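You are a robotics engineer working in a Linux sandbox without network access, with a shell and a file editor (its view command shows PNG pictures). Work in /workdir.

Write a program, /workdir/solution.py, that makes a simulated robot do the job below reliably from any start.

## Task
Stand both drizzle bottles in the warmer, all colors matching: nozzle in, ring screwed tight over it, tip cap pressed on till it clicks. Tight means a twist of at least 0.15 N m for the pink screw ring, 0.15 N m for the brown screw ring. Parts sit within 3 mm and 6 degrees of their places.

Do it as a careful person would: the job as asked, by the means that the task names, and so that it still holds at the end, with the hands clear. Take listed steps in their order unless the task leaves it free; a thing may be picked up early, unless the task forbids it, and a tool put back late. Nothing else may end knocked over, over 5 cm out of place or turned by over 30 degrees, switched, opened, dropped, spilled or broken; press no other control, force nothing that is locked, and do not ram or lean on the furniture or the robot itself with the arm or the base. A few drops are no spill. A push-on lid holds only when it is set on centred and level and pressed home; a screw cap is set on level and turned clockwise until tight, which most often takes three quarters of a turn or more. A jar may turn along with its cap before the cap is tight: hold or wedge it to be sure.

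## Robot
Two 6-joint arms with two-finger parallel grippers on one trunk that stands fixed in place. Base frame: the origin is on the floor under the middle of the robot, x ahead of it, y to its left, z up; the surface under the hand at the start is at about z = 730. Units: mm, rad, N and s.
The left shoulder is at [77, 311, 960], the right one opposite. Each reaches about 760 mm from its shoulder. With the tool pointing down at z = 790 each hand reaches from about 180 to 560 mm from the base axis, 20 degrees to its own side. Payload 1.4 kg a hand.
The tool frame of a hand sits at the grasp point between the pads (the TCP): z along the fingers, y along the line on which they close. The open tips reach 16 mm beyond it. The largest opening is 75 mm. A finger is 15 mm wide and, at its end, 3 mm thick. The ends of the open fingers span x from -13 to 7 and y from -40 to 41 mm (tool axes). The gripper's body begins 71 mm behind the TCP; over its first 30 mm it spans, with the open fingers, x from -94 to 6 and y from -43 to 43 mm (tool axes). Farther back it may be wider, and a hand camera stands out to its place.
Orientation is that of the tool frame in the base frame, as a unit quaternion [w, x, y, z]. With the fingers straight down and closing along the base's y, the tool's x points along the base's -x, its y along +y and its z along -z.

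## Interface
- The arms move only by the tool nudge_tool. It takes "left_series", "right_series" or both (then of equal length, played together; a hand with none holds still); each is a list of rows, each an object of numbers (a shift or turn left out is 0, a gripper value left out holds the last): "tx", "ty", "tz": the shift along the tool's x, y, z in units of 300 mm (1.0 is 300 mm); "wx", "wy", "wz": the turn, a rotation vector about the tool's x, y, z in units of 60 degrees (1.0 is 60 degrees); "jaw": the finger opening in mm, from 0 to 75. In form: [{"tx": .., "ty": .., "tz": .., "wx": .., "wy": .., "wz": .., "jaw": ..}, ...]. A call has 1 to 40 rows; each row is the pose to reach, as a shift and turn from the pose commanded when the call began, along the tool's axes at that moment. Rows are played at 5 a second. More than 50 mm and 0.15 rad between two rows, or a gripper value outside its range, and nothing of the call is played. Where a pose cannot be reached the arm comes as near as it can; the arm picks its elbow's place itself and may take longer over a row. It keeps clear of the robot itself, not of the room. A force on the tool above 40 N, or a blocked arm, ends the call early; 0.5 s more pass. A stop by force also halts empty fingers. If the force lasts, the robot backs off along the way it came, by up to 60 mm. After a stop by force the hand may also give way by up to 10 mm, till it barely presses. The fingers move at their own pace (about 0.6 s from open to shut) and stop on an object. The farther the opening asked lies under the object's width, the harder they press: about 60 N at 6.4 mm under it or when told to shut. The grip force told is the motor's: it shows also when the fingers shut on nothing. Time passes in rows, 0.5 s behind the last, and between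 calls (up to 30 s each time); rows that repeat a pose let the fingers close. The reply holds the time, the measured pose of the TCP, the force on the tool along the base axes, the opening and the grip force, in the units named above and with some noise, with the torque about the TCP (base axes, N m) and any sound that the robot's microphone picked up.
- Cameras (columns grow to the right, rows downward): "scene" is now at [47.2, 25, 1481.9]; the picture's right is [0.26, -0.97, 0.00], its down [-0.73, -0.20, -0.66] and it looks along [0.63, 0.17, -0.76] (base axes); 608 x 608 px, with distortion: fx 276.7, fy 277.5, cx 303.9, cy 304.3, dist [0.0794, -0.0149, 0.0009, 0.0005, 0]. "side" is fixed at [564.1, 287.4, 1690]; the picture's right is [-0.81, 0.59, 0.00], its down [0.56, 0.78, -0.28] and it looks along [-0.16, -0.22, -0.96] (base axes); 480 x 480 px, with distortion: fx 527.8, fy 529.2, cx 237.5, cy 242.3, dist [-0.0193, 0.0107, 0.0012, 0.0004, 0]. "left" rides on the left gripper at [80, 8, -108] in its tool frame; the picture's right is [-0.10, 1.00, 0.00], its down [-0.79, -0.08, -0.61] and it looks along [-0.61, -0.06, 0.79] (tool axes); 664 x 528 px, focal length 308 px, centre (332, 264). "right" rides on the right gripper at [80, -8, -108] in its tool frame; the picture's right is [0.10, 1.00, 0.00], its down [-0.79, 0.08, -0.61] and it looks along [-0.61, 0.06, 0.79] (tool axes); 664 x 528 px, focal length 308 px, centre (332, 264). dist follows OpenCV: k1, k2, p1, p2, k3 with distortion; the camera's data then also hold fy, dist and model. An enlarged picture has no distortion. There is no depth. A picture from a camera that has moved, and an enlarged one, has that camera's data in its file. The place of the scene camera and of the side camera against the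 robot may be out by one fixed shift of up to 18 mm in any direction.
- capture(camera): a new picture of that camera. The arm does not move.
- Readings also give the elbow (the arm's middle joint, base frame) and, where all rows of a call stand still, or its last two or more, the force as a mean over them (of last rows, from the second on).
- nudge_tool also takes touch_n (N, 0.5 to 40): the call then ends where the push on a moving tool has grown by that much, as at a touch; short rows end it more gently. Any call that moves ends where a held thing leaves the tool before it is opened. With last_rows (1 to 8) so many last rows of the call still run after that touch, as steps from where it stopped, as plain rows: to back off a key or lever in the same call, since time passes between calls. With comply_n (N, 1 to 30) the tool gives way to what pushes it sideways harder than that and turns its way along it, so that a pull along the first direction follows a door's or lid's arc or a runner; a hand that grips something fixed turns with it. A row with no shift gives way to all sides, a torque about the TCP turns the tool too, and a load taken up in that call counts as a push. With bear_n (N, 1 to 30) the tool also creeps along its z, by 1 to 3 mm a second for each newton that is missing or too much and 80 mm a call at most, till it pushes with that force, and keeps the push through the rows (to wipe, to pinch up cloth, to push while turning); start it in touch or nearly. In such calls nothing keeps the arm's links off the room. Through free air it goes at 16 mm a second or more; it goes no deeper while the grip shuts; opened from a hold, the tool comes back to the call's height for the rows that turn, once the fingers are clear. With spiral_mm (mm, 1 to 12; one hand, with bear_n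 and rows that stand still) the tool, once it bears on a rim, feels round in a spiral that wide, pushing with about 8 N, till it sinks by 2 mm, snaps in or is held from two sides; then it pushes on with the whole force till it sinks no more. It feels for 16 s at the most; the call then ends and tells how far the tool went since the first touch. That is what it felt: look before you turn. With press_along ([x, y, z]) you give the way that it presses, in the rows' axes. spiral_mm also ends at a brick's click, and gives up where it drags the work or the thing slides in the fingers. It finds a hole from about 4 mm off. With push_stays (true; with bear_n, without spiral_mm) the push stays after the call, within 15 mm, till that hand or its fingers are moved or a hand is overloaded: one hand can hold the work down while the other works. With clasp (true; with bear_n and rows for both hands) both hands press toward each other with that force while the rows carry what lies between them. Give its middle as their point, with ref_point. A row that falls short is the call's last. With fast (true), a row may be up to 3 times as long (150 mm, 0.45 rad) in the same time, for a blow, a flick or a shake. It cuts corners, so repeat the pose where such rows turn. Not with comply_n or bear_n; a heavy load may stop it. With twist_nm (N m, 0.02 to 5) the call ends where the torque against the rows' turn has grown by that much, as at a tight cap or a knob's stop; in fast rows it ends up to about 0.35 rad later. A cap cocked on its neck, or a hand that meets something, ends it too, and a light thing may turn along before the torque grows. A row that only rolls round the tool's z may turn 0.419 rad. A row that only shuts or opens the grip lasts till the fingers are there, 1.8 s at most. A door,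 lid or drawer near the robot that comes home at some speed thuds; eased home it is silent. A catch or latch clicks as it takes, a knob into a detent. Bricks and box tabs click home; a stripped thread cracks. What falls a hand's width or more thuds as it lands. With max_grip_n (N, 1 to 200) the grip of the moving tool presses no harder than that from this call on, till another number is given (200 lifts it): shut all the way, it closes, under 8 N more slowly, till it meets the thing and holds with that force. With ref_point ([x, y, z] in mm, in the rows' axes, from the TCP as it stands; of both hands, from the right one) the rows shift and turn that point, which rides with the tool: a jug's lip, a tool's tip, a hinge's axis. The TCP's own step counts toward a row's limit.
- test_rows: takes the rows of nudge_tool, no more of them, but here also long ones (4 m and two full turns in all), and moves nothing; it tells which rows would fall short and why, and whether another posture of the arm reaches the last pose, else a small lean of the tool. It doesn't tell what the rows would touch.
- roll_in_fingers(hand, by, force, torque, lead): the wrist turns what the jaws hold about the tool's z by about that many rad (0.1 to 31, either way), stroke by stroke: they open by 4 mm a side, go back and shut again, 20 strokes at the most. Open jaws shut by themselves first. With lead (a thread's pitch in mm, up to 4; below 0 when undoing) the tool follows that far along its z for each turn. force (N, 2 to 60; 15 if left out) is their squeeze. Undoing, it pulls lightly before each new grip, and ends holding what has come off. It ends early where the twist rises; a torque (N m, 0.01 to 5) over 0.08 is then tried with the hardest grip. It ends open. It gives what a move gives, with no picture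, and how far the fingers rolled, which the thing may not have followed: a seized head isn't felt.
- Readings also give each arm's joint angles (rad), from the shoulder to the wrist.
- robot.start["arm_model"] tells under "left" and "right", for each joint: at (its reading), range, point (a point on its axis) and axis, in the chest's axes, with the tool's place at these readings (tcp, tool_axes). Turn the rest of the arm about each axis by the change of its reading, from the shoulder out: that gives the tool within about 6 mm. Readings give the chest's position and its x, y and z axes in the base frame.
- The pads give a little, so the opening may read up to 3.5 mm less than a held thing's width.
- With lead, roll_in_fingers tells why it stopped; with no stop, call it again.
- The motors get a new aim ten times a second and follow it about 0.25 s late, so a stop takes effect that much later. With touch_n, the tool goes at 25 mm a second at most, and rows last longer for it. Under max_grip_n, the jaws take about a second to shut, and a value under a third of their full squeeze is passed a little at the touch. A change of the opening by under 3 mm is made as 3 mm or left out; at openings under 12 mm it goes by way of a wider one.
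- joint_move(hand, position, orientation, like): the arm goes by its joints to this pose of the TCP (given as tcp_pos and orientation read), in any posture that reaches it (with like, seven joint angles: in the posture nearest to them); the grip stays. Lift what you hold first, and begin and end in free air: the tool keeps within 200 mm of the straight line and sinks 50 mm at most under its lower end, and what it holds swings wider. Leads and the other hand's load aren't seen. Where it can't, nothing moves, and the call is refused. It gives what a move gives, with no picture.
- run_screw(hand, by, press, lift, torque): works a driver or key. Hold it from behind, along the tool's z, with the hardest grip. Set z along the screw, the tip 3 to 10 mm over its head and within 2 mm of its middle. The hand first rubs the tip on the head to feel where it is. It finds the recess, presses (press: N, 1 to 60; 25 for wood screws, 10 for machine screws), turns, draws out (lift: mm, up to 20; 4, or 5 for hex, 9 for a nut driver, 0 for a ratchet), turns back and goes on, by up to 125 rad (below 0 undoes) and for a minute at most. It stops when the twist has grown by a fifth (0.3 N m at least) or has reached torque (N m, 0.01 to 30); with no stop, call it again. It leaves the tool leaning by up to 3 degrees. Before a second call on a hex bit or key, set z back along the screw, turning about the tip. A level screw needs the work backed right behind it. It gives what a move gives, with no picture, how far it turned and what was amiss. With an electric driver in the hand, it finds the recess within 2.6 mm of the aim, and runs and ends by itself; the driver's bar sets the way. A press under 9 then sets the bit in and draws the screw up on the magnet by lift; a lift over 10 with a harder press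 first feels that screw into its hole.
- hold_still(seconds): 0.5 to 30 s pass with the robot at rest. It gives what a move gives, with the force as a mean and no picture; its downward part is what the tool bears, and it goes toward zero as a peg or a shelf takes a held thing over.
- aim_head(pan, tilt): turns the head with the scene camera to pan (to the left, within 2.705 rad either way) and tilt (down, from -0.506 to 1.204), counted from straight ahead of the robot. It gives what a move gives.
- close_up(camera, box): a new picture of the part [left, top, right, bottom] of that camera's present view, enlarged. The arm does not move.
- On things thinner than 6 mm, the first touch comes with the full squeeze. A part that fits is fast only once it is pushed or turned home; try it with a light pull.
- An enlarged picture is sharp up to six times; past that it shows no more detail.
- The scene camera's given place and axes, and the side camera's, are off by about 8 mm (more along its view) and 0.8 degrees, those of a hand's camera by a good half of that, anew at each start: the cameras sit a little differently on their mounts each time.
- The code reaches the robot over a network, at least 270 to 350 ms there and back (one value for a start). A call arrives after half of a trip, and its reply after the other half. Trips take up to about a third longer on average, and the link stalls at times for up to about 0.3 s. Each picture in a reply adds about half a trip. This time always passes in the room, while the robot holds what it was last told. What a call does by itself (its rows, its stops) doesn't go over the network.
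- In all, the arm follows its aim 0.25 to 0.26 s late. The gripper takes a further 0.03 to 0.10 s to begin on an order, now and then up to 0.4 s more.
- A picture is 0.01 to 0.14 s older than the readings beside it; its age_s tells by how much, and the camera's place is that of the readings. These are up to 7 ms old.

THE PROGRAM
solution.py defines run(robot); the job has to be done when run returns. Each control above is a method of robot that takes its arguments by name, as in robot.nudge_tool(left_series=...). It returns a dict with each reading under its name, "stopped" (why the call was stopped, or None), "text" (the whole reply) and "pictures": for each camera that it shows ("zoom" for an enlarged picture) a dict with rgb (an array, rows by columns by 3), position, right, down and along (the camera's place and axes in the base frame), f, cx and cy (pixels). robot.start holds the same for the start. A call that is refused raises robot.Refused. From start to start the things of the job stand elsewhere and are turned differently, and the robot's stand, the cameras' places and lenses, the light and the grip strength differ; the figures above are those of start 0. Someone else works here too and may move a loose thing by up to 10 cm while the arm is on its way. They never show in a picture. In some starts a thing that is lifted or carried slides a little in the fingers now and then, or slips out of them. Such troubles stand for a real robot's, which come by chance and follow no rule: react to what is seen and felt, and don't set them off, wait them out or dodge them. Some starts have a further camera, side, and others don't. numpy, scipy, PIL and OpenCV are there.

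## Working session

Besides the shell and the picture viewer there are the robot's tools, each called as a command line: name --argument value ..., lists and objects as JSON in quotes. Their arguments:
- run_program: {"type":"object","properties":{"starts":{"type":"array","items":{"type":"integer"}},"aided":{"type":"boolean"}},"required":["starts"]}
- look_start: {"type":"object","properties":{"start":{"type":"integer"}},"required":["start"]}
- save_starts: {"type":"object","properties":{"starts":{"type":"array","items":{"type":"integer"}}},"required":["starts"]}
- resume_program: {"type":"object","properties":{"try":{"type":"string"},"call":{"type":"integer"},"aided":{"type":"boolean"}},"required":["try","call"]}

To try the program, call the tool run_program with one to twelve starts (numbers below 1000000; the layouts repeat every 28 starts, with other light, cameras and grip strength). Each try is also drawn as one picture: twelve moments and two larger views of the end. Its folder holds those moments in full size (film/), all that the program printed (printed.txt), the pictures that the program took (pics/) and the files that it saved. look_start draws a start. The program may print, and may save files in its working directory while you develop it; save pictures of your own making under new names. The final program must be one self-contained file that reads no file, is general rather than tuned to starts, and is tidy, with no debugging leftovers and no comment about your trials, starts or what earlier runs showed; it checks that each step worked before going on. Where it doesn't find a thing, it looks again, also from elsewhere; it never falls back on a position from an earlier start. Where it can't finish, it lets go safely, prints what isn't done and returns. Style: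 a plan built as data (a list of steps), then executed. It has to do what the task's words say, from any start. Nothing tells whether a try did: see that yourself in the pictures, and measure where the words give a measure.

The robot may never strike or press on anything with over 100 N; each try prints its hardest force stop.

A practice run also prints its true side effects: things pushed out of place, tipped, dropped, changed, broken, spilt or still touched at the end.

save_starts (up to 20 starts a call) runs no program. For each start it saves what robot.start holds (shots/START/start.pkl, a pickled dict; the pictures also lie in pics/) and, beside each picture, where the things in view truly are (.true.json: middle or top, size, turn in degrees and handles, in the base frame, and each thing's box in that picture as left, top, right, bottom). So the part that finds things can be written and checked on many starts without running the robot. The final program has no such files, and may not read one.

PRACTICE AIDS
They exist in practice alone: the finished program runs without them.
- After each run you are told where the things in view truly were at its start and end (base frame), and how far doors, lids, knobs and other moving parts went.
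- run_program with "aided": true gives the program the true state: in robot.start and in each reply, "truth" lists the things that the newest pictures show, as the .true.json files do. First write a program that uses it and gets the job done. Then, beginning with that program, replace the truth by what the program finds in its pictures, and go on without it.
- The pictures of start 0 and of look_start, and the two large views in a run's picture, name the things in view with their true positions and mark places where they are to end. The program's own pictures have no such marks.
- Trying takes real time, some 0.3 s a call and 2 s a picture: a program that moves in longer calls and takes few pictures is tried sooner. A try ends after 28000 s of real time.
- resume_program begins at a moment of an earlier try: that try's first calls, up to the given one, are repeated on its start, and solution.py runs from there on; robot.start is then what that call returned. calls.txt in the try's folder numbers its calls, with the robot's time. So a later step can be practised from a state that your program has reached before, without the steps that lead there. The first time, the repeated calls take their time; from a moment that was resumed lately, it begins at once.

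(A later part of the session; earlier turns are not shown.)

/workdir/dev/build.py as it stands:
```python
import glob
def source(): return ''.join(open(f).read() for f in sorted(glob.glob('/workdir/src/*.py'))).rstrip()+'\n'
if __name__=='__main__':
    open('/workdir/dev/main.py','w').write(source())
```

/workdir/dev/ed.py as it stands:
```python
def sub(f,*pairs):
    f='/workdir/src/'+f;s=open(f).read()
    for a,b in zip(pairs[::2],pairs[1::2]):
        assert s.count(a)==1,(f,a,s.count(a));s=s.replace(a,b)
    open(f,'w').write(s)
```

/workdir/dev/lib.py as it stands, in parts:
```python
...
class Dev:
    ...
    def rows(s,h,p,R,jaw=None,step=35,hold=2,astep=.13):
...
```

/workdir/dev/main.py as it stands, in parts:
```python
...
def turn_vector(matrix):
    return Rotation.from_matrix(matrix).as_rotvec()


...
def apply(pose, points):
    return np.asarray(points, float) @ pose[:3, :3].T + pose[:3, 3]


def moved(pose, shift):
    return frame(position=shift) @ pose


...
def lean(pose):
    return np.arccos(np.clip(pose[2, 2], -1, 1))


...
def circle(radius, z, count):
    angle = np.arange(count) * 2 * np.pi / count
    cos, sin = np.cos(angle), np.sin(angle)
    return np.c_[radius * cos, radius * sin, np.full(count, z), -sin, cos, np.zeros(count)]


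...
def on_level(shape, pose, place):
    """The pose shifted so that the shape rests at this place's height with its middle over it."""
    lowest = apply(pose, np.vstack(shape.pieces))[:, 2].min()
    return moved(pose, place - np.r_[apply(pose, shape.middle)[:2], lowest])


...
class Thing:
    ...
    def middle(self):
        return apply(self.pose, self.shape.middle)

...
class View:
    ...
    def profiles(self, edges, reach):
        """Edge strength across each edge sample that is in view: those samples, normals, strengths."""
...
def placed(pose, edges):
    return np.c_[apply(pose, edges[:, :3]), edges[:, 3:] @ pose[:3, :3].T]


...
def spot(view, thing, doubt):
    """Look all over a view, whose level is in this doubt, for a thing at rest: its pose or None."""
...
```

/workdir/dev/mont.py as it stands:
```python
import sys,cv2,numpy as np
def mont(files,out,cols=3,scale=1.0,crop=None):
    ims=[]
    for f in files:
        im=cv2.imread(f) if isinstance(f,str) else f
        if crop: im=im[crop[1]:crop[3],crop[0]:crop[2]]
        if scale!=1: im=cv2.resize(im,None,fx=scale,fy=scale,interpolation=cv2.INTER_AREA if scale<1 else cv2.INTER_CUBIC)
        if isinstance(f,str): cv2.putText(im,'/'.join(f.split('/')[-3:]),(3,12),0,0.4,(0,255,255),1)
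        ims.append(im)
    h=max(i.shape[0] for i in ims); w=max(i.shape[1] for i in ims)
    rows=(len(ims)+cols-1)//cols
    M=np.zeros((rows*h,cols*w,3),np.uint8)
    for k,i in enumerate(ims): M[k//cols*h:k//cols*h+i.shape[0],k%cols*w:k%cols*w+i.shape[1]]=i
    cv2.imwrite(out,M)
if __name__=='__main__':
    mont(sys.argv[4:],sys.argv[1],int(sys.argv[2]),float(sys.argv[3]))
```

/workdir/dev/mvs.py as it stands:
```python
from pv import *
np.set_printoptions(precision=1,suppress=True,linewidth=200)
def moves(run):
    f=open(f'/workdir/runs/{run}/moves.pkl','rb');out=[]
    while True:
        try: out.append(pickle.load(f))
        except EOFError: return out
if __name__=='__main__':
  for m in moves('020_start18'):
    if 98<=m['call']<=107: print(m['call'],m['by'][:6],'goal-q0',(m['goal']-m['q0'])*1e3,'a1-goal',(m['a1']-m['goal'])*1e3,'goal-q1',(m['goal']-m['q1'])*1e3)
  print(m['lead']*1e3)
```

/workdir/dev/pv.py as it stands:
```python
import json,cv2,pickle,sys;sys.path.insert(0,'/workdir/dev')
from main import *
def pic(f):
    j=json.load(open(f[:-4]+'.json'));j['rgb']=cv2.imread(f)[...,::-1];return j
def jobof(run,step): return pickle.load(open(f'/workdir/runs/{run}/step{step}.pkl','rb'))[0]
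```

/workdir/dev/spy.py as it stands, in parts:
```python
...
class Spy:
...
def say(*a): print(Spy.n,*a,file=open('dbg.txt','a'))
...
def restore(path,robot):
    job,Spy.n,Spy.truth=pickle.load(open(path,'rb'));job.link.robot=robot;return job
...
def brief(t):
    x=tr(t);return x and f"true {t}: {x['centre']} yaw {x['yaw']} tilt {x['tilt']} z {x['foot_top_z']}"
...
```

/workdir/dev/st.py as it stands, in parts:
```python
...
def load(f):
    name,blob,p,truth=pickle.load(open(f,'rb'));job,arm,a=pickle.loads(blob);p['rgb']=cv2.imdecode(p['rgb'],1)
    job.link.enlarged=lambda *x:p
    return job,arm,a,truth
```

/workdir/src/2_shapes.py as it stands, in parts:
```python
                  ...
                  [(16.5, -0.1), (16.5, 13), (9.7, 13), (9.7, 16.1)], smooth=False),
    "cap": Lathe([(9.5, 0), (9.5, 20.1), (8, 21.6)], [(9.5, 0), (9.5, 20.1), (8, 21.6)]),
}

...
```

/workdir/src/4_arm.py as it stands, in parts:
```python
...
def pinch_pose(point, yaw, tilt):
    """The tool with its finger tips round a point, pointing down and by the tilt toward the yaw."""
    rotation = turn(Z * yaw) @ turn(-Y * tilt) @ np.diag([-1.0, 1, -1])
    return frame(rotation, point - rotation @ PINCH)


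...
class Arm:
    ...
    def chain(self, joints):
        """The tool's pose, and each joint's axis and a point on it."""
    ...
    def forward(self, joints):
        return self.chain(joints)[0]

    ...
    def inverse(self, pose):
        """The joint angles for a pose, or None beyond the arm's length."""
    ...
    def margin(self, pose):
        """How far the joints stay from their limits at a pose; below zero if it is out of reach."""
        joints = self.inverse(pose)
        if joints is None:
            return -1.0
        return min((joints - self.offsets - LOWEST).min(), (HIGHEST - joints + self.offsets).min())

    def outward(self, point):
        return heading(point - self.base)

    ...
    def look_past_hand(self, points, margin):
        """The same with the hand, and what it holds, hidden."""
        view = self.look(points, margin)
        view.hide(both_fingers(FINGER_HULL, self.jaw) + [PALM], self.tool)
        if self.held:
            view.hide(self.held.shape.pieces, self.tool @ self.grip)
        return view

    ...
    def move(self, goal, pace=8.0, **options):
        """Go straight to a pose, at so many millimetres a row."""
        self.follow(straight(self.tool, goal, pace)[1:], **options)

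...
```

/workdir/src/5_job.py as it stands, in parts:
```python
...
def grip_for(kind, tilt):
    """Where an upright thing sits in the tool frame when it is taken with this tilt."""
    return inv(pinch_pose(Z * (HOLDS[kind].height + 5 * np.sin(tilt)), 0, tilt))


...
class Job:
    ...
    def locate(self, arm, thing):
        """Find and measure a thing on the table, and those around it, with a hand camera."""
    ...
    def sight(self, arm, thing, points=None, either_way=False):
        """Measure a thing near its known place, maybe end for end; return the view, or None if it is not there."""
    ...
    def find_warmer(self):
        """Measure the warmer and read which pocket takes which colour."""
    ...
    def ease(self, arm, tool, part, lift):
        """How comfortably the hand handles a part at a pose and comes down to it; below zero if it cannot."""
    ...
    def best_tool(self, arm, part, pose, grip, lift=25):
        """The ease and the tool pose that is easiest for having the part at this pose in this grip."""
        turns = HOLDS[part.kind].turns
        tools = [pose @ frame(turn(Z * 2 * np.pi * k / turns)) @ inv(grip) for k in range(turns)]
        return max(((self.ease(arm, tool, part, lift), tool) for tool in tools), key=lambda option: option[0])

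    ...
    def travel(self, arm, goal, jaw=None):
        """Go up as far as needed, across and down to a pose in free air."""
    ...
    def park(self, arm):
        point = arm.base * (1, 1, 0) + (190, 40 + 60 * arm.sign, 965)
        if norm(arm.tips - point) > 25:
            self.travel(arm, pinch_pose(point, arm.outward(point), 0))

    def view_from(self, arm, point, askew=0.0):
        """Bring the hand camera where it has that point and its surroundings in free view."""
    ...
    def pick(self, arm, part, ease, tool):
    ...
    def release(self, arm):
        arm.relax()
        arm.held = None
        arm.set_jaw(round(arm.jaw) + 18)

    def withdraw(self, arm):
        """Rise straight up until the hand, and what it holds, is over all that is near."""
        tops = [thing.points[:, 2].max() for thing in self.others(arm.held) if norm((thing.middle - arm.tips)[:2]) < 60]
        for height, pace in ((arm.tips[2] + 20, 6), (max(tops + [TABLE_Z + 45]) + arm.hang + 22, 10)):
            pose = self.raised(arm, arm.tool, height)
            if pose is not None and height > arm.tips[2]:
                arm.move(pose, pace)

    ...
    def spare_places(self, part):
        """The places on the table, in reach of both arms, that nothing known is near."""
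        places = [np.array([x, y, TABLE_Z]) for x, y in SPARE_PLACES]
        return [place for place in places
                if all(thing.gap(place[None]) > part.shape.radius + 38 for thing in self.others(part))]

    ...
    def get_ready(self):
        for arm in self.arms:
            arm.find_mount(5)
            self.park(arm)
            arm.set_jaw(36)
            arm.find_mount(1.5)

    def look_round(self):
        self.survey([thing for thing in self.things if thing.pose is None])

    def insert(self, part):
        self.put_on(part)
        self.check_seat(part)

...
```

View /tmp/m.png

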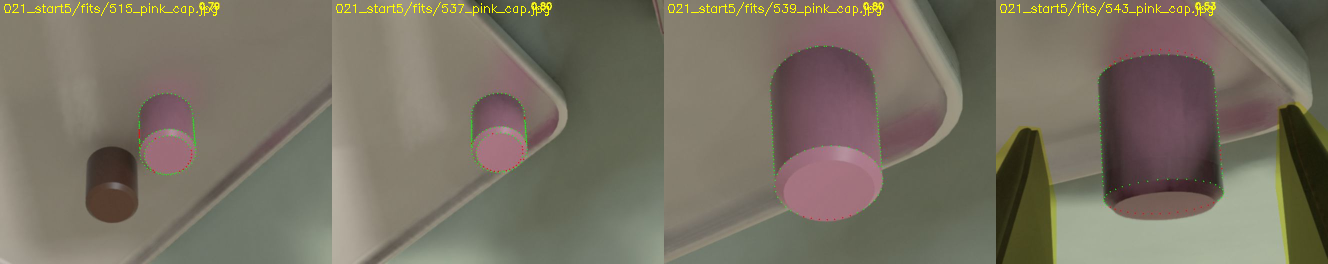

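```bash
cd /workdir && ls runs/019_start7/fits | awk -F_ '$1>=460' | tr '\n' ' '; python3 dev/mont.py /tmp/m.png 3 0.6 runs/019_start7/fits/{465,469,473}_pink_cap.jpg
```

```text
465_pink_cap.jpg 469_pink_cap.jpg 473_pink_cap.jpg 477_pink_cap.jpg 
```

View /tmp/m.png

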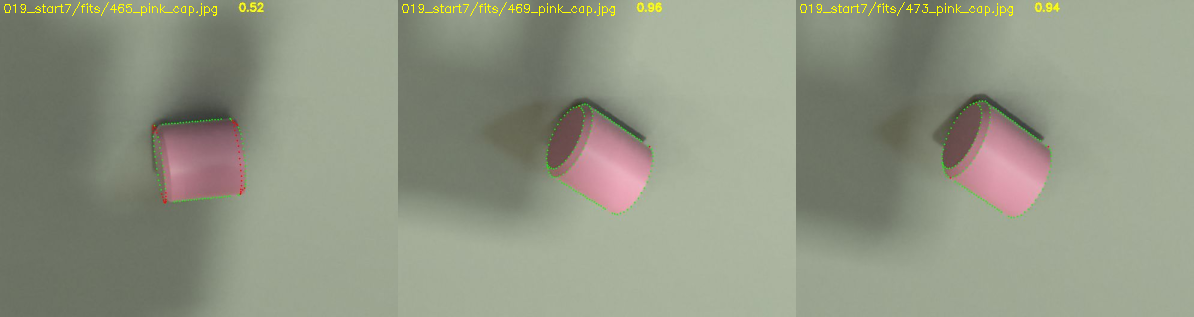

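```bash
cd /workdir && grep "== STEP" runs/021_start5/dbg.txt | head -14 && cat > solution.py <<'EOF'
import sys;sys.path.insert(0,'/workdir/dev')
import spy,numpy as np,cv2
from spy import m,say
def run(robot):
    robot=spy.Spy(robot);job=spy.restore('/workdir/runs/021_start5/step10.pkl',robot)
    arm=job.left;cap=job.parts['cap','pink']
    job.locate(arm,cap)
    job.pick(arm,cap,*job.best_tool(arm,cap,cap.pose,m.grip_for('cap',42*m.DEG)))
    place=job.spare_places(cap)[0]
    for tilt in (-38,):
      for ask in (80,-80):
        pose=m.on_level(cap.shape,m.pinch_pose(place,arm.outward(place)+ask*m.DEG,tilt*m.DEG)@arm.grip,place)
        e=job.ease(arm,pose@m.inv(arm.grip),cap,45);say('ease',e,np.degrees(m.lean(pose)))
        if e>0: break
    job.travel(arm,m.moved(pose@m.inv(arm.grip),m.Z*45))
    arm.move(m.moved(pose@m.inv(arm.grip),m.Z*2),pace=4);job.release(arm);job.withdraw(arm);cap.astray=True
    for a,ask in ((arm,0),(arm,1.1),(arm,-1.1),(job.right,0),(job.right,1.0),(job.right,-1.0)):
        try:
            job.view_from(a,cap.middle,ask);v=a.look_past_hand(cap.middle[None],150);p=m.spot(v,cap,a.level_doubt)
            if p is not None: cap.pose=p
            job.sight(a,cap,either_way=True);say(spy.brief(cap))
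        except m.Setback as e: say(e)
EOF
```

```text
0 == STEP 1 get the arms ready t=0
10 == STEP 2 find the warmer and all parts t=16
15 == STEP 3 read the labels on the warmer t=18
20 == STEP 4 stand the pink bottle in its pocket t=35
75 == STEP 5 stand the brown bottle in its pocket t=134
132 == STEP 6 put the pink nozzle in its bottle t=234
186 == STEP 7 put the brown nozzle in its bottle t=341
291 == STEP 8 screw the pink ring tight t=540
405 == STEP 9 screw the brown ring tight t=862
511 == STEP 10 press the pink cap on t=1166
733 == STEP 11 press the brown cap on t=1588
824 == STEP 12 take the hands clear t=1769
825 == STEP 13 press the pink cap on t=1776
933 == STEP 14 take the hands clear t=1978
```

```bash
cd /workdir && python3 - <<'EOF'
s=open('solution.py').read()
s=s.replace("job=spy.restore('/workdir/runs/021_start5/step10.pkl',robot)","job=m.Job(robot);job.get_ready();job.look_round();job.find_warmer()")
s=s.replace("cap=job.parts['cap','pink']","cap=job.parts['cap',job.colours[0]]")
open('solution.py','w').write(s)
EOF
```

```text
(no output)
```

run_program --starts '[5,19]' --aided true

```text
start 5: the program ran to its end; ended at 133 s after 59 calls; force stops 0; side effects: none; picture: runs/022_start5/film.png
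truly, at the start (base frame, mm): bottle warmer middle [476.0, 122.0, 752.0], turned 162.0 degrees; pink drizzle bottle middle [502.0, 349.0, 788.0], turned -68.0 degrees; pink nozzle middle [515.0, -20.0, 755.0], turned 95.0 degrees; brown drizzle bottle middle [476.0, 424.0, 788.0], turned -68.0 degrees; brown nozzle middle [460.0, -85.0, 755.0], turned 95.0 degrees; pink screw ring middle [465.0, -145.0, 742.0], turned 95.0 degrees; pink tip cap middle [522.0, -80.0, 745.0], turned 95.0 degrees; brown screw ring middle [455.0, -25.0, 742.0], turned 95.0 degrees; brown tip cap middle [525.0, -140.0, 745.0], turned 95.0 degrees; nozzle tray middle [490.0, -83.0, 735.0], turned -85.0 degrees; bottle tray middle [486.0, 386.0, 735.0], turned -68.0 degrees
truly, at the end (base frame, mm): bottle warmer middle [476.0, 122.0, 752.0], turned 162.0 degrees; pink drizzle bottle middle [502.0, 349.0, 788.0], turned -68.0 degrees; pink nozzle middle [518.0, -25.0, 755.0], turned 95.0 degrees; brown drizzle bottle middle [476.0, 424.0, 788.0], turned -68.0 degrees; brown nozzle middle [463.0, -90.0, 755.0], turned 95.0 degrees; pink screw ring middle [468.0, -149.0, 742.0], turned 95.0 degrees; pink tip cap middle [339.0, -19.0, 739.0], turned 125.0 degrees; brown screw ring middle [458.0, -30.0, 742.0], turned 95.0 degrees; brown tip cap middle [527.0, -144.0, 745.0], turned 95.0 degrees; nozzle tray middle [493.0, -88.0, 735.0], turned -85.0 degrees; bottle tray middle [486.0, 386.0, 735.0], turned -68.0 degrees

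start 19: the program crashed; ended at 38 s after 23 calls; force stops 0; side effects: none; picture: runs/022_start19/film.png
truly, at the start (base frame, mm): bottle warmer middle [489.0, 122.0, 752.0], turned -69.0 degrees; pink drizzle bottle middle [507.0, 323.0, 788.0], turned -84.0 degrees; pink nozzle middle [521.0, -63.0, 755.0], turned 93.0 degrees; brown drizzle bottle middle [504.0, 403.0, 788.0], turned -84.0 degrees; brown nozzle middle [465.0, -127.0, 755.0], turned 93.0 degrees; pink screw ring middle [468.0, -187.0, 742.0], turned 93.0 degrees; pink tip cap middle [527.0, -123.0, 745.0], turned 93.0 degrees; brown screw ring middle [461.0, -67.0, 742.0], turned 93.0 degrees; brown tip cap middle [528.0, -183.0, 745.0], turned 93.0 degrees; bottle tray middle [503.0, 363.0, 735.0], turned -84.0 degrees; nozzle tray middle [495.0, -125.0, 735.0], turned -87.0 degrees
truly, at the end (base frame, mm): bottle warmer middle [489.0, 122.0, 752.0], turned -69.0 degrees; pink drizzle bottle middle [507.0, 323.0, 788.0], turned -84.0 degrees; pink nozzle middle [521.0, -63.0, 755.0], turned 93.0 degrees; brown drizzle bottle middle [504.0, 403.0, 788.0], turned -84.0 degrees; brown nozzle middle [465.0, -127.0, 755.0], turned 93.0 degrees; pink screw ring middle [468.0, -187.0, 742.0], turned 93.0 degrees; pink tip cap middle [527.0, -123.0, 745.0], turned 93.0 degrees; brown screw ring middle [461.0, -67.0, 742.0], turned 93.0 degrees; brown tip cap middle [528.0, -183.0, 745.0], turned 93.0 degrees; nozzle tray middle [495.0, -125.0, 735.0], turned -87.0 degrees
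Traceback (most recent call last):
  File "solution.py", line 8, in run
    job.pick(arm,cap,*job.best_tool(arm,cap,cap.pose,m.grip_for('cap',42*m.DEG)))
    ~~~~~~~~^^^^^^^^^^^^^^^^^^^^^^^^^^^^^^^^^^^^^^^^^^^^^^^^^^^^^^^^^^^^^^^^^^^^^
  File "/workdir/dev/main.py", line 1213, in pick
    raise Setback(f"the {arm.side} hand cannot get at the {part}")
main.Setback: the left hand cannot get at the brown cap
```

```bash
cd /workdir && tail -22 runs/022_start5/dbg.txt | cut -c1-170; python3 dev/mont.py /tmp/m.png 3 0.6 $(ls runs/022_start5/fits/*cap.jpg | tail -6)
```

```text
32    grasp left pink cap 18.0 32.4 tilt 42 askew 25 true pink cap: [522.0, -83.0, 745.0] yaw 94.0 tilt 3 z [734.0, 757.0]
34    fit pink cap (sight_held<pick) q=0.79 n=79 at [517.2 -81.  752.3] moved [-0.3 -2.5  0.9] [-2.7  0.7 -0. ] lean 2.9
34 ease 3.629897303121821 80.00780583676766
38    release left tips [332.8  -9.8 744.1]
43    fit pink cap (sight<run) q=0.91 n=125 at [324.8 -20.5 741.4] moved [ 0.3 -0.2 -1. ] [ 0.3 -0.4  0.2] lean 89.5
43    fit pink cap (sight<run) q=0.48 n=107 at [342.6  -8.2 741.3] moved [ 0.5 -0.4 -1.3] [ 0.4 -0.5  0.4] lean 90.6
43 true pink cap: [339.0, -19.0, 739.0] yaw 125.0 tilt 90 z [726.0, 752.0]
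46    fit pink cap (sight<run) q=0.87 n=117 at [326.2 -20.3 739.6] moved [ 1.8  0.5 -2.9] [-0.   0.  -0.7] lean 90.0
46    fit pink cap (sight<run) q=0.52 n=132 at [342.9  -8.9 739.5] moved [ 0.7 -0.3 -3. ] [ 0.  -0.1 -0.6] lean 90.1
46 true pink cap: [339.0, -19.0, 739.0] yaw 125.0 tilt 90 z [726.0, 752.0]
49    fit pink cap (sight<run) q=0.64 n=118 at [341.4  -8.8 740.2] moved [-1.  -1.6 -2.3] [-0.2  0.2 -0.1] lean 89.7
49    fit pink cap (sight<run) q=0.97 n=131 at [324.8 -20.3 740.2] moved [ 0.2 -0.9 -2.4] [-0.3  0.5 -0.3] lean 90.6
49 true pink cap: [339.0, -19.0, 739.0] yaw 125.0 tilt 90 z [726.0, 752.0]
53    fit pink cap (sight<run) q=0.92 n=116 at [331.8 -16.7 743.9] moved [-0.8 -1.1  1.6] [ 0.6 -0.8 -0.1] lean 89.0
53    fit pink cap (sight<run) q=0.73 n=132 at [347.4  -4.6 744.8] moved [-2.2 -2.3  2.1] [ 0.7 -0.9 -0.2] lean 91.2
53 true pink cap: [339.0, -19.0, 739.0] yaw 125.0 tilt 90 z [726.0, 752.0]
56    fit pink cap (sight<run) q=0.68 n=124 at [348.7  -9.6 744.5] moved [-0.5 -0.4  0.8] [ 3.6 -5.4  0.1] lean 96.5
56    fit pink cap (sight<run) q=0.88 n=123 at [331.7 -21.3 742.2] moved [-0.2  0.5 -0.1] [ 0.8 -1.1  3.7] lean 88.6
56 true pink cap: [339.0, -19.0, 739.0] yaw 125.0 tilt 90 z [726.0, 752.0]
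59    fit pink cap (sight<run) q=0.83 n=120 at [333.3 -15.8 745.2] moved [-2.   0.2  2.8] [ 0.5 -0.6 -0.7] lean 89.2
59    fit pink cap (sight<run) q=0.68 n=128 at [348.5  -2.5 747.3] moved [-3.5 -0.1  4.1] [ 2.4 -2.9  0.9] lean 93.7
59 true pink cap: [339.0, -19.0, 739.0] yaw 125.0 tilt 90 z [726.0, 752.0]
```

View /tmp/m.png

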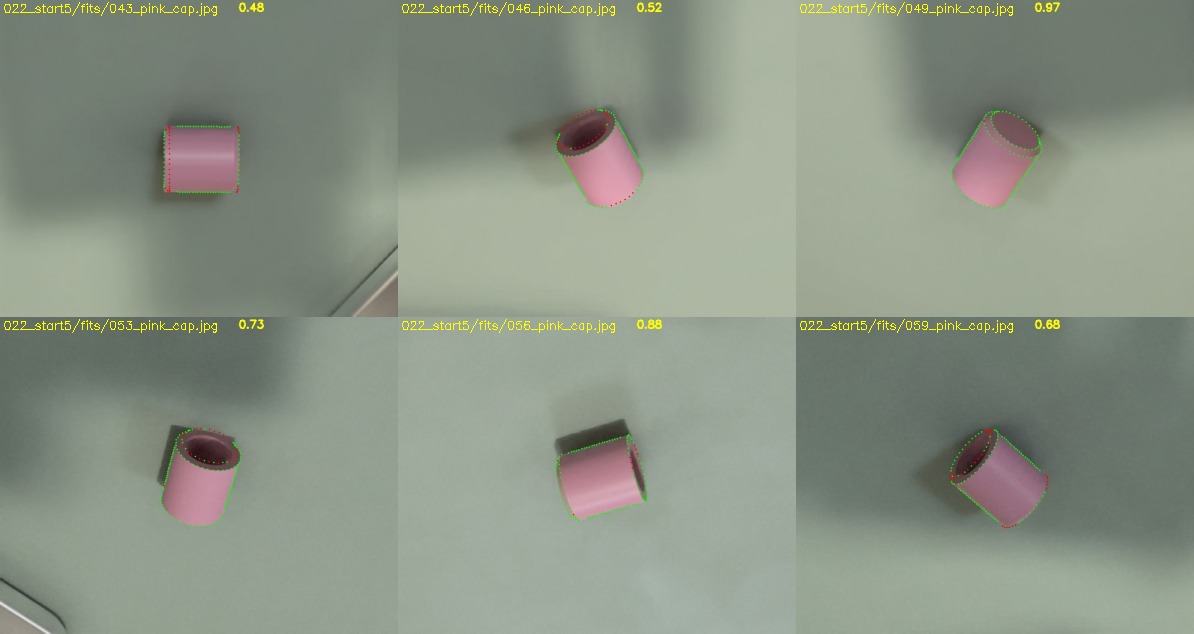

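```bash
cd /workdir && cat dev/st.py && cat > dev/t_cap.py <<'EOF'
import sys,glob;sys.path.insert(0,'/workdir/dev')
import numpy as np,main as m,st
from st import load
def view_of(job,arm,pts):
    return arm.look_past_hand(pts,8)
for f in ('046','053','059'):
    job,arm,a,tr=load(f'/workdir/runs/022_start5/st/{f}_sight.pkl')
    cap=a[0];v=job.sight(arm,cap,either_way=True)
    out=[]
    for r in np.arange(5,8.6,.25):
        e=m.placed(cap.pose,m.circle(r,0,60));s=v.profiles(e,1);out.append('%.2f:%.3f'%(r,np.median(s[2][:,1])))
    print(f,*out)
EOF
python3 dev/t_cap.py
```

```text
from pv import *
import glob
def load(f):
    name,blob,p,truth=pickle.load(open(f,'rb'));job,arm,a=pickle.loads(blob);p['rgb']=cv2.imdecode(p['rgb'],1)
    job.link.enlarged=lambda *x:p
    return job,arm,a,truth
046 5.00:0.030 5.25:0.034 5.50:0.033 5.75:0.030 6.00:0.022 6.25:0.029 6.50:0.059 6.75:0.088 7.00:0.131 7.25:0.108 7.50:0.049 7.75:0.018 8.00:0.013 8.25:0.011 8.50:0.016
053 5.00:0.041 5.25:0.046 5.50:0.057 5.75:0.061 6.00:0.081 6.25:0.051 6.50:0.068 6.75:0.181 7.00:0.265 7.25:0.215 7.50:0.077 7.75:0.024 8.00:0.019 8.25:0.015 8.50:0.020
059 5.00:0.025 5.25:0.030 5.50:0.021 5.75:0.025 6.00:0.026 6.25:0.035 6.50:0.070 6.75:0.138 7.00:0.178 7.25:0.134 7.50:0.076 7.75:0.028 8.00:0.021 8.25:0.028 8.50:0.033
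```

```bash
cd /workdir && python3 - <<'EOF'
import sys;sys.path.insert(0,'/workdir/dev')
from ed import sub
sub('2_shapes.py','[(9.5, 0), (9.5, 20.1), (8, 21.6)]),\n}','[(7, 0), (9.5, 0), (9.5, 20.1), (8, 21.6)]),\n}')
EOF
python3 dev/build.py; cat > dev/t_cap.py <<'EOF'
import sys,glob;sys.path.insert(0,'/workdir/dev')
import numpy as np,main as m,st,re
from st import load
_f=m.fit_thing
def ft(*a,**k):
    r=_f(*a,**k);print('  q%.2f n%d lean %.0f'%(r.quality,r.count,np.degrees(m.lean(r.pose))),end=';');return r
m.fit_thing=ft
fs=[]
for d in ('021_start5','021_start24','022_start5'):
    for l in open(f'/workdir/runs/{d}/dbg.txt'):
        x=re.match(r'(\d+) +fit (pink|brown) (cap|ring) \(sight<(locate|run)',l)
        if x and (d,x[1]) not in fs: fs.append((d,x[1]))
for d,n in fs:
    job,arm,a,tr=load(f'/workdir/runs/{d}/st/{int(n):03d}_sight.pkl');t=a[0]
    x=tr['%s %s'%(t.colour,'tip cap' if t.kind=='cap' else 'screw ring')]
    print(d,n,t,'true tilt',x['tilt'],end=':');job.sight(arm,t,either_way=True);print()
EOF
python3 dev/t_cap.py
```

```text
021_start5 294 pink ring true tilt 0:  q0.94 n159 lean 1;  q0.53 n186 lean 179;
021_start5 315 pink ring true tilt 0:  q0.96 n157 lean 1;  q0.58 n185 lean 179;
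021_start5 319 pink ring true tilt 0:  q0.94 n158 lean 1;  q0.53 n186 lean 180;
021_start5 409 brown ring true tilt 0:  q0.89 n158 lean 0;  q0.49 n186 lean 180;
021_start5 431 brown ring true tilt 0:  q0.93 n159 lean 1;  q0.62 n186 lean 179;
021_start5 435 brown ring true tilt 0:  q0.91 n157 lean 0;  q0.50 n186 lean 180;
021_start5 515 pink cap true tilt 0:  q0.79 n138 lean 0;  q0.72 n135 lean 180;
021_start5 537 pink cap true tilt 0:  q0.72 n136 lean 180;  q0.80 n139 lean 0;
021_start5 565 pink cap true tilt 0:  q0.77 n135 lean 180;  q0.89 n138 lean 0;
021_start5 590 pink cap true tilt 0:  q0.75 n135 lean 180;  q0.89 n138 lean 0;
021_start5 616 pink cap true tilt 0:  q0.74 n136 lean 180;  q0.87 n139 lean 0;
021_start5 641 pink cap true tilt 0:  q0.73 n136 lean 180;  q0.87 n139 lean 0;
021_start5 667 pink cap true tilt 0:  q0.77 n135 lean 180;  q0.88 n138 lean 0;
021_start5 678 pink cap true tilt 0:  q0.74 n135 lean 180;  q0.83 n138 lean 0;
021_start5 689 pink cap true tilt 0:  q0.77 n135 lean 180;  q0.84 n138 lean 0;
021_start5 700 pink cap true tilt 0:  q0.76 n135 lean 180;  q0.89 n138 lean 0;
021_start5 725 pink cap true tilt 0:  q0.75 n135 lean 180;  q0.88 n138 lean 0;
021_start5 736 brown cap true tilt 0:  q0.91 n138 lean 0;  q0.69 n135 lean 180;
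021_start5 757 brown cap true tilt 0:  q0.80 n135 lean 179;  q0.83 n138 lean 1;
021_start5 784 brown cap true tilt 0:  q0.76 n135 lean 179;  q0.86 n138 lean 1;
021_start5 788 brown cap true tilt 0:  q0.82 n138 lean 0;  q0.76 n135 lean 180;
021_start5 828 pink cap true tilt 0:  q0.76 n135 lean 180;  q0.85 n138 lean 0;
021_start5 854 pink cap true tilt 0:  q0.75 n135 lean 180;  q0.87 n138 lean 0;
021_start5 881 pink cap true tilt 0:  q0.77 n135 lean 180;  q0.87 n138 lean 0;
021_start5 892 pink cap true tilt 0:  q0.77 n135 lean 180;  q0.85 n138 lean 0;
021_start5 903 pink cap true tilt 0:  q0.73 n135 lean 180;  q0.87 n138 lean 0;
021_start5 914 pink cap true tilt 0:  q0.77 n135 lean 180;  q0.85 n138 lean 0;
021_start5 925 pink cap true tilt 0:  q0.77 n135 lean 180;  q0.90 n138 lean 0;
021_start24 434 brown ring true tilt 0:  q0.93 n157 lean 1;  q0.51 n185 lean 179;
021_start24 454 brown ring true tilt 0:  q0.90 n158 lean 3;  q0.51 n186 lean 177;
021_start24 458 brown ring true tilt 0:  q0.91 n157 lean 0;  q0.50 n185 lean 180;
021_start24 544 brown cap true tilt 0:  q0.80 n139 lean 3;  q0.76 n136 lean 177;
021_start24 571 brown cap true tilt 0:  q0.90 n139 lean 0;  q0.78 n136 lean 180;
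021_start24 590 brown cap true tilt 0:  q0.76 n136 lean 179;  q0.84 n139 lean 1;
021_start24 615 brown cap true tilt 0:  q0.68 n135 lean 179;  q0.86 n138 lean 1;
021_start24 640 brown cap true tilt 0:  q0.68 n135 lean 179;  q0.82 n138 lean 1;
021_start24 643 brown cap true tilt 0:  q0.85 n138 lean 1;  q0.68 n135 lean 180;
022_start5 23 pink cap true tilt 0:  q0.82 n138 lean 1;  q0.73 n135 lean 179;
022_start5 43 pink cap true tilt 90:  q0.94 n158 lean 90;  q0.48 n107 lean 91;
022_start5 46 pink cap true tilt 90:  q0.90 n150 lean 90;  q0.52 n132 lean 90;
022_start5 49 pink cap true tilt 90:  q0.46 n151 lean 90;  q0.97 n131 lean 91;
022_start5 53 pink cap true tilt 90:  q0.94 n149 lean 89;  q0.73 n132 lean 91;
022_start5 56 pink cap true tilt 90:  q0.68 n124 lean 96;  q0.84 n156 lean 89;
022_start5 59 pink cap true tilt 90:  q0.88 n153 lean 89;  q0.68 n128 lean 94;
```

```bash
cd /workdir && awk '$1>=344 && $1<=420' runs/021_start19/dbg.txt | cut -c1-200 | head -70
```

```text
344 DROP pink nozzle [322.4 130.1 805. ]
347 >>> Setback (put the pink nozzle in its bottle): the pink nozzle has slipped out of the fingers
352    fit pink nozzle (sight<locate) q=0.83 n=226 at [298.4  81.9 750.4] moved [-0.4  0.  -0.1] [ 0.3  0.2 -0.8] lean 110.2
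352    locate left pink nozzle [289.5  63.7 742.9] lean 110 true pink nozzle: [301.0, 60.0, 740.0] yaw 154.0 tilt 110 z [718.0, 762.0]
352    righting_grip left pink nozzle 5.1 tilt -15
354    fit pink nozzle (sight<follow_part) q=0.67 n=223 at [296.3  79.9 750.6] moved [-2.2 -2.   0.2] [ 0.   0.1 -0.3] lean 110.2
356    fit pink nozzle (sight<follow_part) q=0.69 n=219 at [296.1  79.7 750.3] moved [-0.2 -0.2 -0.3] [ 0.1 -0.1  0. ] lean 110.3
358    fit pink nozzle (sight<follow_part) q=0.69 n=220 at [296.2  79.8 750.1] moved [ 0.1  0.  -0.1] [-0.2  0.1  0. ] lean 110.1
359    settle [ 0.6 -0.8 -3.1] -> [-0.6 -0.5  0.9] [-0.1 -0.1 -0. ] in 1
360    grasp left pink nozzle 28.9 16.6 tilt 14 askew -71 true pink nozzle: [303.0, 58.0, 740.0] yaw 153.0 tilt 110 z [717.0, 762.0]
362    fit pink nozzle (sight_held<pick) q=0.71 n=186 at [298.8  79.2 770.2] moved [ 2.5 -0.9  0.1] [ 0.2 -0.7  0.3] lean 110.7
363      ! nudge_tool  {'left hand out of reach, approached as far as the arm can': "row 30 (row 30: the arm would meet the robot's body; short by 4.0 mm and 0.105 rad)"}
364      ! nudge_tool  {'left hand out of reach, approached as far as the arm can': "row 2 (row 2: the arm would meet the robot's body; short by 19.0 mm and 0.017 rad)"}
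366    fit pink nozzle (sight_held<set_down) q=0.70 n=186 at [282.1  74.5 792.6] moved [ 0.4  0.1 -0.2] [-0.1 -0.2  0. ] lean 73.6
367      ! nudge_tool  {'left hand out of reach, approached as far as the arm can': "row 27 (row 27: the arm would meet the robot's body; short by 4.0 mm and 0.07 rad)"}
369      ! nudge_tool  {'left hand out of reach, approached as far as the arm can': "row 35 (row 35: the arm would meet the robot's body; short by 4.0 mm and 0.052 rad)"}
369 >>> KeyError (put the pink nozzle in its bottle): 'left_mean force'
369 Traceback (most recent call last):
371      ! nudge_tool  {'left hand out of reach, approached as far as the arm can': 'row 9 (row 9: joint 4 at its end (1 is at the shoulder); short by 3.0 mm and 0.035 rad)'}
374    fit pink nozzle (sight_held<set_down) q=0.65 n=186 at [366.1  70.8 888.2] moved [0.  0.1 0.1] [ 0.2  0.  -0.1] lean 125.9
374    fit pink nozzle (sight_held<set_down) q=0.65 n=186 at [366.1  70.8 888.2] moved [0.  0.1 0.1] [ 0.2  0.  -0.1] lean 125.9
374    fit pink nozzle (sight_held<set_down) q=0.65 n=186 at [366.1  70.8 888.2] moved [0.  0.1 0.1] [ 0.2  0.  -0.1] lean 125.9
374    fit pink nozzle (sight_held<set_down) q=0.67 n=186 at [366.1  70.8 888.2] moved [0.  0.1 0.1] [ 0.3  0.  -0.1] lean 125.9
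375      ! nudge_tool  {'left hand out of reach, approached as far as the arm can': 'row 5 (row 5: joint 6 at its end (1 is at the shoulder); short by 2.0 mm and 0.052 rad)'}
375 >>> Setback (put the pink nozzle in its bottle): nudge_tool was refused: row 39 steps farther than a row can; nothing moved
376      ! nudge_tool  {'left hand out of reach, approached as far as the arm can': 'row 1 (row 1: joint 6 at its end (1 is at the shoulder); short by 15.0 mm and 0.07 rad)'}
377      ! nudge_tool  {'left hand out of reach, approached as far as the arm can': "row 37 (row 37: the arm would meet the robot's body; short by 4.0 mm and 0.105 rad)"}
378      ! nudge_tool  {'left hand out of reach, approached as far as the arm can': "row 1 (row 1: the arm would meet the robot's body; short by 5.0 mm and 0.122 rad)"}
380    fit pink nozzle (sight_held<set_down) q=0.72 n=186 at [292.5  82.5 801.7] moved [ 0.1  0.  -0. ] [-0.  -0.1  0. ] lean 70.7
381      ! nudge_tool  {'left hand out of reach, approached as far as the arm can': "row 23 (row 23: the arm would meet the robot's body; short by 4.0 mm and 0.052 rad)"}
383      ! nudge_tool  {'left hand out of reach, approached as far as the arm can': "row 25 (row 25: the arm would meet the robot's body; short by 4.0 mm and 0.052 rad)"}
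383 >>> KeyError (put the pink nozzle in its bottle): 'left_mean force'
383 Traceback (most recent call last):
388    fit pink nozzle (sight_held<set_down) q=0.69 n=186 at [296.9  82.6 829.8] moved [-0.1 -0.   0.1] [-0.  -0.1  0.1] lean 89.4
393    lower 80.1 of 14..-22 off [-27.6  56.2] F [-0.8  1.9  0.6]
393 >>> Setback (put the pink nozzle in its bottle): the pink nozzle does not come to rest on the table
394 == END False true pink nozzle: [374.0, 69.0, 880.0] yaw 150.0 tilt 136 z [849.0, 910.0] offsets [ -0.6   4.5   4.9  49.7  15.9 -16.2] [  0.2  11.  -21.8 -58.2  24.8  15.2]
394 == kept step8
394 == STEP 8 screw the brown ring tight t=816
398    fit pink nozzle (sight_held<set_down) q=0.73 n=186 at [298.6  81.6 832.3] moved [ 0.1  0.  -0.1] [ 0.1  0.2 -0. ] lean 93.0
399      ! nudge_tool  {'left hand out of reach, approached as far as the arm can': 'row 9 (row 9: joint 4 at its end (1 is at the shoulder); short by 7.0 mm and 0.105 rad)'}
401      ! nudge_tool  {'left hand out of reach, approached as far as the arm can': 'row 8 (row 8: joint 4 at its end (1 is at the shoulder); short by 10.0 mm and 0.122 rad)'}
404      ! nudge_tool  {'left hand out of reach, approached as far as the arm can': "row 14 (row 14: the arm would meet the robot's body; short by 3.0 mm and 0.07 rad)"}
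404 >>> KeyError (screw the brown ring tight): 'left_mean force'
404 Traceback (most recent call last):
406      ! nudge_tool  {'left hand out of reach, approached as far as the arm can': 'row 1 (row 1: joint 4 at its end (1 is at the shoulder); short by 14.0 mm and 0.122 rad)'}
409    fit pink nozzle (sight_held<set_down) q=0.69 n=186 at [315.4 132.5 912.2] moved [-0.1 -0.   0.2] [-0.  0. -0.] lean 133.6
410      ! nudge_tool  {'left hand out of reach, approached as far as the arm can': 'row 16 (row 16: joint 4, 6 at its end (1 is at the shoulder); short by 8.0 mm and 0.14 rad)'}
412 >>> Setback (screw the brown ring tight): a pose is out of the left arm's reach
413      ! nudge_tool  {'left hand out of reach, approached as far as the arm can': 'row 13 (row 13: joint 6 at its end (1 is at the shoulder); short by 21.0 mm and 0.14 rad)'}
414      ! nudge_tool  {'left hand out of reach, approached as far as the arm can': 'row 8 (row 8: joint 4 at its end (1 is at the shoulder); short by 5.0 mm and 0.052 rad)'}
416    fit pink nozzle (sight_held<set_down) q=0.77 n=186 at [378.3  70.5 944.7] moved [-0.1  0.1 -0.2] [-0.1 -0.1  0. ] lean 140.8
416 >>> Setback (screw the brown ring tight): nudge_tool was refused: row 1 steps farther than a row can; nothing moved
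417      ! nudge_tool  {'left hand out of reach, approached as far as the arm can': 'row 6 (row 6: joint 4, 6 at its end (1 is at the shoulder); short by 7.0 mm and 0.175 rad)'}
418      ! nudge_tool  {'left hand out of reach, approached as far as the arm can': 'row 24 (row 24: joint 4 at its end (1 is at the shoulder); short by 3.0 mm and 0.07 rad)'}
420    fit pink nozzle (sight_held<set_down) q=0.66 n=186 at [307.7 124.6 929.8] moved [-0.  -0.   0.2] [ 0.   0.1 -0. ] lean 132.6
420 >>> Setback (screw the brown ring tight): a pose is out of the left arm's reach
```

```bash
cd /workdir && grep -h "out of reach" runs/01[6-8]*/dbg.txt runs/020*/dbg.txt runs/019*/dbg.txt runs/021_start{5,24}/dbg.txt 2>/dev/null | cut -c1-200 | head; cat > solution.py <<'EOF'
import sys,pickle;sys.path.insert(0,'/workdir/dev')
import numpy as np,main as m
def run(robot):
    job=m.Job(robot);arm=job.left;job.park(job.right)
    p=np.array([400,100,900.]);job.travel(arm,m.pinch_pose(p,arm.outward(p),0))
    rng=np.random.default_rng(0);out=[]
    while len(out)<400:
        p=rng.uniform([190,-200,740],[380,300,930]);pose=m.pinch_pose(p,arm.outward(p)+rng.uniform(-1.5,1.5),rng.uniform(-.8,.8))
        if arm.margin(pose)<.08: continue
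        q=arm.inverse(pose);rows=[]
        for s in np.linspace(0,1,9)[1:]:
            step=m.inv(arm.forward(arm.aim))@arm.forward(arm.aim+(q-arm.aim)*s)
            rows.append(dict(zip(("tx","ty","tz","wx","wy","wz"),np.r_[step[:3,3]/300,m.turn_vector(step[:3,:3])/(60*m.DEG)].tolist())))
        try: r=robot.test_rows(left_series=rows)
        except robot.Refused as e: continue
        out.append((q,r['text']))
    pickle.dump((arm.base,out),open('body.pkl','wb'))
EOF
```

```text
(no output)
```

run_program --starts '[5]' --aided true

```text
start 5: the program ran to its end; ended at 162 s after 404 calls; force stops 0; side effects: none; picture: runs/023_start5/film.png
truly, at the start (base frame, mm): bottle warmer middle [476.0, 122.0, 752.0], turned 162.0 degrees; pink drizzle bottle middle [502.0, 349.0, 788.0], turned -68.0 degrees; pink nozzle middle [515.0, -20.0, 755.0], turned 95.0 degrees; brown drizzle bottle middle [476.0, 424.0, 788.0], turned -68.0 degrees; brown nozzle middle [460.0, -85.0, 755.0], turned 95.0 degrees; pink screw ring middle [465.0, -145.0, 742.0], turned 95.0 degrees; pink tip cap middle [522.0, -80.0, 745.0], turned 95.0 degrees; brown screw ring middle [455.0, -25.0, 742.0], turned 95.0 degrees; brown tip cap middle [525.0, -140.0, 745.0], turned 95.0 degrees; nozzle tray middle [490.0, -83.0, 735.0], turned -85.0 degrees; bottle tray middle [486.0, 386.0, 735.0], turned -68.0 degrees
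truly, at the end (base frame, mm): bottle warmer middle [476.0, 122.0, 752.0], turned 162.0 degrees; pink drizzle bottle middle [502.0, 349.0, 788.0], turned -68.0 degrees; pink nozzle middle [515.0, -20.0, 755.0], turned 95.0 degrees; brown drizzle bottle middle [476.0, 424.0, 788.0], turned -68.0 degrees; brown nozzle middle [460.0, -85.0, 755.0], turned 95.0 degrees; pink screw ring middle [465.0, -145.0, 742.0], turned 95.0 degrees; pink tip cap middle [522.0, -80.0, 745.0], turned 95.0 degrees; brown screw ring middle [455.0, -25.0, 742.0], turned 95.0 degrees; brown tip cap middle [525.0, -140.0, 745.0], turned 95.0 degrees; nozzle tray middle [490.0, -83.0, 735.0], turned -85.0 degrees; bottle tray middle [486.0, 386.0, 735.0], turned -68.0 degrees
```

```bash
cd /workdir && cat > dev/t_body.py <<'EOF'
import sys,pickle,re,collections;sys.path.insert(0,'/workdir/dev')
import numpy as np,main as m
np.set_printoptions(precision=0,suppress=True,linewidth=200)
base,out=pickle.load(open('/workdir/runs/023_start5/body.pkl','rb'))
arm=object.__new__(m.Arm);arm.base=base;arm.sign=1
print(collections.Counter(re.sub(r'[\d.]+','N',t)[:110] for q,t in out).most_common(6))
rows=[]
for q,t in out:
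    tool,ax,pts=arm.chain(q);bad='body' in t
    rows.append((bad,pts[3],pts[4],tool[:3,3],m.apply(tool,(-90,0,-90)),m.apply(tool,(110,0,-110))))
for r in sorted([r for r in rows if r[0]],key=lambda r:-min(r[1][0],r[2][0]))[:14]: print(*r)
print()
for r in sorted([r for r in rows if not r[0] and abs(r[2][1])<150],key=lambda r:min(r[1][0],r[2][0]))[:14]: print(*r)
print(sum(r[0] for r in rows))
EOF
python3 dev/t_body.py
```

```text
[('every row is in reach', 359), ("left hand would fall short: row N (row N: the arm would meet the robot's body; short by N mm and N rad; no cle", 27), ("left hand would fall short: row N, N (row N: the arm would meet the robot's body; short by N mm and N rad; no ", 7), ("left hand would fall short: row N, N, N (row N: the arm would meet the robot's body; short by N mm and N rad; ", 4), ('left hand would fall short: row N (row N: the arm would meet the other arm; short by N mm and N rad; no clear ', 3)]
True [ 303.  408. 1028.] [273. 395. 962.] [203. 294. 840.] [273. 395. 872.] [181. 262. 991.]
True [ 247.  286. 1007.] [275. 283. 939.] [298. 282. 768.] [347. 278. 886.] [155. 293. 828.]
True [ 245.  -88. 1012.] [243. -84. 938.] [199. -52. 775.] [ 276. -109.  859.] [116.   8. 891.]
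True [230.   7. 992.] [226.  16. 918.] [202.  78. 759.] [238. -17. 836.] [170. 166. 883.]
True [ 222.  133. 1013.] [231. 124. 940.] [214.  90. 772.] [197.  56. 894.] [281. 223. 819.]
True [ 221.   24. 1056.] [224.  18. 982.] [199.  -4. 814.] [168. -31. 934.] [310.  93. 864.]
True [228. 170. 994.] [219. 177. 921.] [228. 265. 774.] [217. 154. 835.] [235. 339. 910.]
True [ 219.  291. 1055.] [224. 291. 981.] [192. 296. 812.] [275. 283. 909.] [ 76. 313. 914.]
True [ 228.  185. 1082.] [ 215.  193. 1009.] [197. 281. 862.] [220. 171. 923.] [182. 354. 999.]
True [ 208.  171. 1043.] [212. 168. 969.] [213. 193. 799.] [211. 114. 899.] [216. 315. 896.]
True [ 207.  235. 1009.] [230. 225. 939.] [263. 236. 771.] [301. 250. 891.] [124. 187. 820.]
True [ 216. -114. 1005.] [207. -88. 937.] [245.  22. 810.] [205. -93. 848.] [260.  66. 959.]
True [ 205.    3. 1071.] [ 220.  -27. 1005.] [201. -83. 844.] [ 193. -104.  969.] [250.  62. 871.]
True [ 205.  233. 1042.] [220. 226. 969.] [215. 172. 806.] [213. 146. 931.] [228. 324. 838.]

False [ 116.  -28. 1119.] [ 124.  -71. 1059.] [ 188. -126.  909.] [ 189. -127. 1037.] [ 69. -25. 912.]
False [ 135.    3. 1131.] [ 128.   31. 1063.] [189. 137. 942.] [128.  30. 974.] [ 208.  171. 1093.]
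False [ 149.   91. 1136.] [ 154.   79. 1064.] [208.  85. 900.] [ 234.   89. 1025.] [ 57.  67. 932.]
False [ 150.  161. 1112.] [ 171.  130. 1048.] [233. 111. 889.] [ 250.  106. 1016.] [ 86. 156. 910.]
False [ 153.   30. 1128.] [ 154.   26. 1054.] [203.  38. 890.] [ 231.   45. 1014.] [ 56.   3. 925.]
False [ 160.   41. 1111.] [ 175.    1. 1051.] [212. -51. 891.] [ 223.  -66. 1017.] [123.  74. 914.]
False [ 164.  -20. 1172.] [ 162.  -15. 1098.] [222.  33. 944.] [ 139.  -33. 1014.] [ 289.   86. 1074.]
False [ 166.  -56. 1133.] [ 175.  -84. 1065.] [ 201. -108.  897.] [ 231. -135. 1018.] [ 91.  -9. 946.]
False [ 180.   27. 1129.] [ 196.  -11. 1068.] [210. -67. 906.] [ 215.  -90. 1031.] [174.  82. 934.]
False [ 183.  -15. 1166.] [ 180.   -7. 1092.] [220.  57. 938.] [ 164.  -33. 1008.] [ 265.  131. 1067.]
False [ 183.   13. 1094.] [ 186.    4. 1021.] [191.   3. 849.] [252.  -1. 960.] [ 55.  13. 923.]
False [ 185.   39. 1134.] [ 203.    0. 1074.] [195. -71. 917.] [ 194.  -83. 1044.] [212.  83. 932.]
False [ 188. -108. 1162.] [ 192. -119. 1089.] [ 271. -110.  936.] [ 277. -109. 1063.] [ 116. -128.  944.]
False [ 190.  135. 1066.] [193. 130. 992.] [215. 142. 822.] [257. 163. 940.] [ 87.  75. 880.]
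38
```

```bash
cd /workdir && cat >> dev/t_body.py <<'EOF'
print('----')
P=np.array([(0,0,16),(-94,0,-71),(110,0,-110),(-44,0,-150),(-60,65,-75),(-60,-65,-75)])
R=[]
for q,t in out:
    tool=arm.forward(q);p=m.apply(tool,P);k=p[:,0].argmin();R.append(('body' in t,p[k],k))
for r in sorted([r for r in R if r[0]],key=lambda r:-r[1][0])[:16]: print(*r)
for x in (100,130,160,190,220): print(x,sum(r[0] for r in R if r[1][0]>x),sum(r[1][0]>x for r in R))
EOF
python3 dev/t_body.py | sed -n '/----/,$p'
cat > dev/t_body2.py <<'EOF'
from mvs import *
import main as m,glob
P=np.array([(0,0,16),(-94,0,-71),(110,0,-110),(-44,0,-150),(-60,65,-75),(-60,-65,-75)])
import collections
res=collections.defaultdict(lambda:1e9)
for d in glob.glob('/workdir/runs/020_*')+glob.glob('/workdir/runs/017_*'):
    for v in moves(d.split('/')[-1]):
        arm=object.__new__(m.Arm);arm.sign=1 if v['side']=='left' else -1;arm.base=np.array([60,300*arm.sign,960.])
        p=m.apply(arm.forward(v['q1']),P);res[v['by']]=min(res[v['by']],p[:,0].min())
print(dict(res))
EOF
cd dev && python3 t_body2.py
```

```text
----
True [181. 262. 991.] 2
True [166. -10. 826.] 5
True [156. 193. 829.] 5
True [155. 293. 828.] 2
True [155. -39. 848.] 5
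True [152.  80. 851.] 5
True [152. 260. 828.] 2
True [149. 169. 902.] 5
True [149. 190. 917.] 5
True [148. 103. 866.] 5
True [147. 143. 880.] 5
True [145. 339. 838.] 2
True [140.  31. 907.] 5
True [138. -57. 956.] 5
True [137. -68. 940.] 5
True [134. 182. 858.] 5
100 26 372
130 16 346
160 2 290
190 0 226
220 0 158
{'park': np.float64(127.832042116187), 'view_from': np.float64(182.79867752158373), 'pick': np.float64(240.9241803317759), 'follow_part': np.float64(240.57032957317136), 'settle': np.float64(240.65711201995873), 'aim_at_seat': np.float64(248.64905761849417), 'put_on': np.float64(248.02701505978536), 'lower': np.float64(223.35786823799646), 'withdraw': np.float64(224.95253963601792), 'screw_on': np.float64(328.61526693453754), 'regrip': np.float64(308.0791684388273), 'g': np.float64(330.6567385024508), 'carry_out': np.float64(248.14520189178197), 'set_down': np.float64(223.7050307599875)}
```

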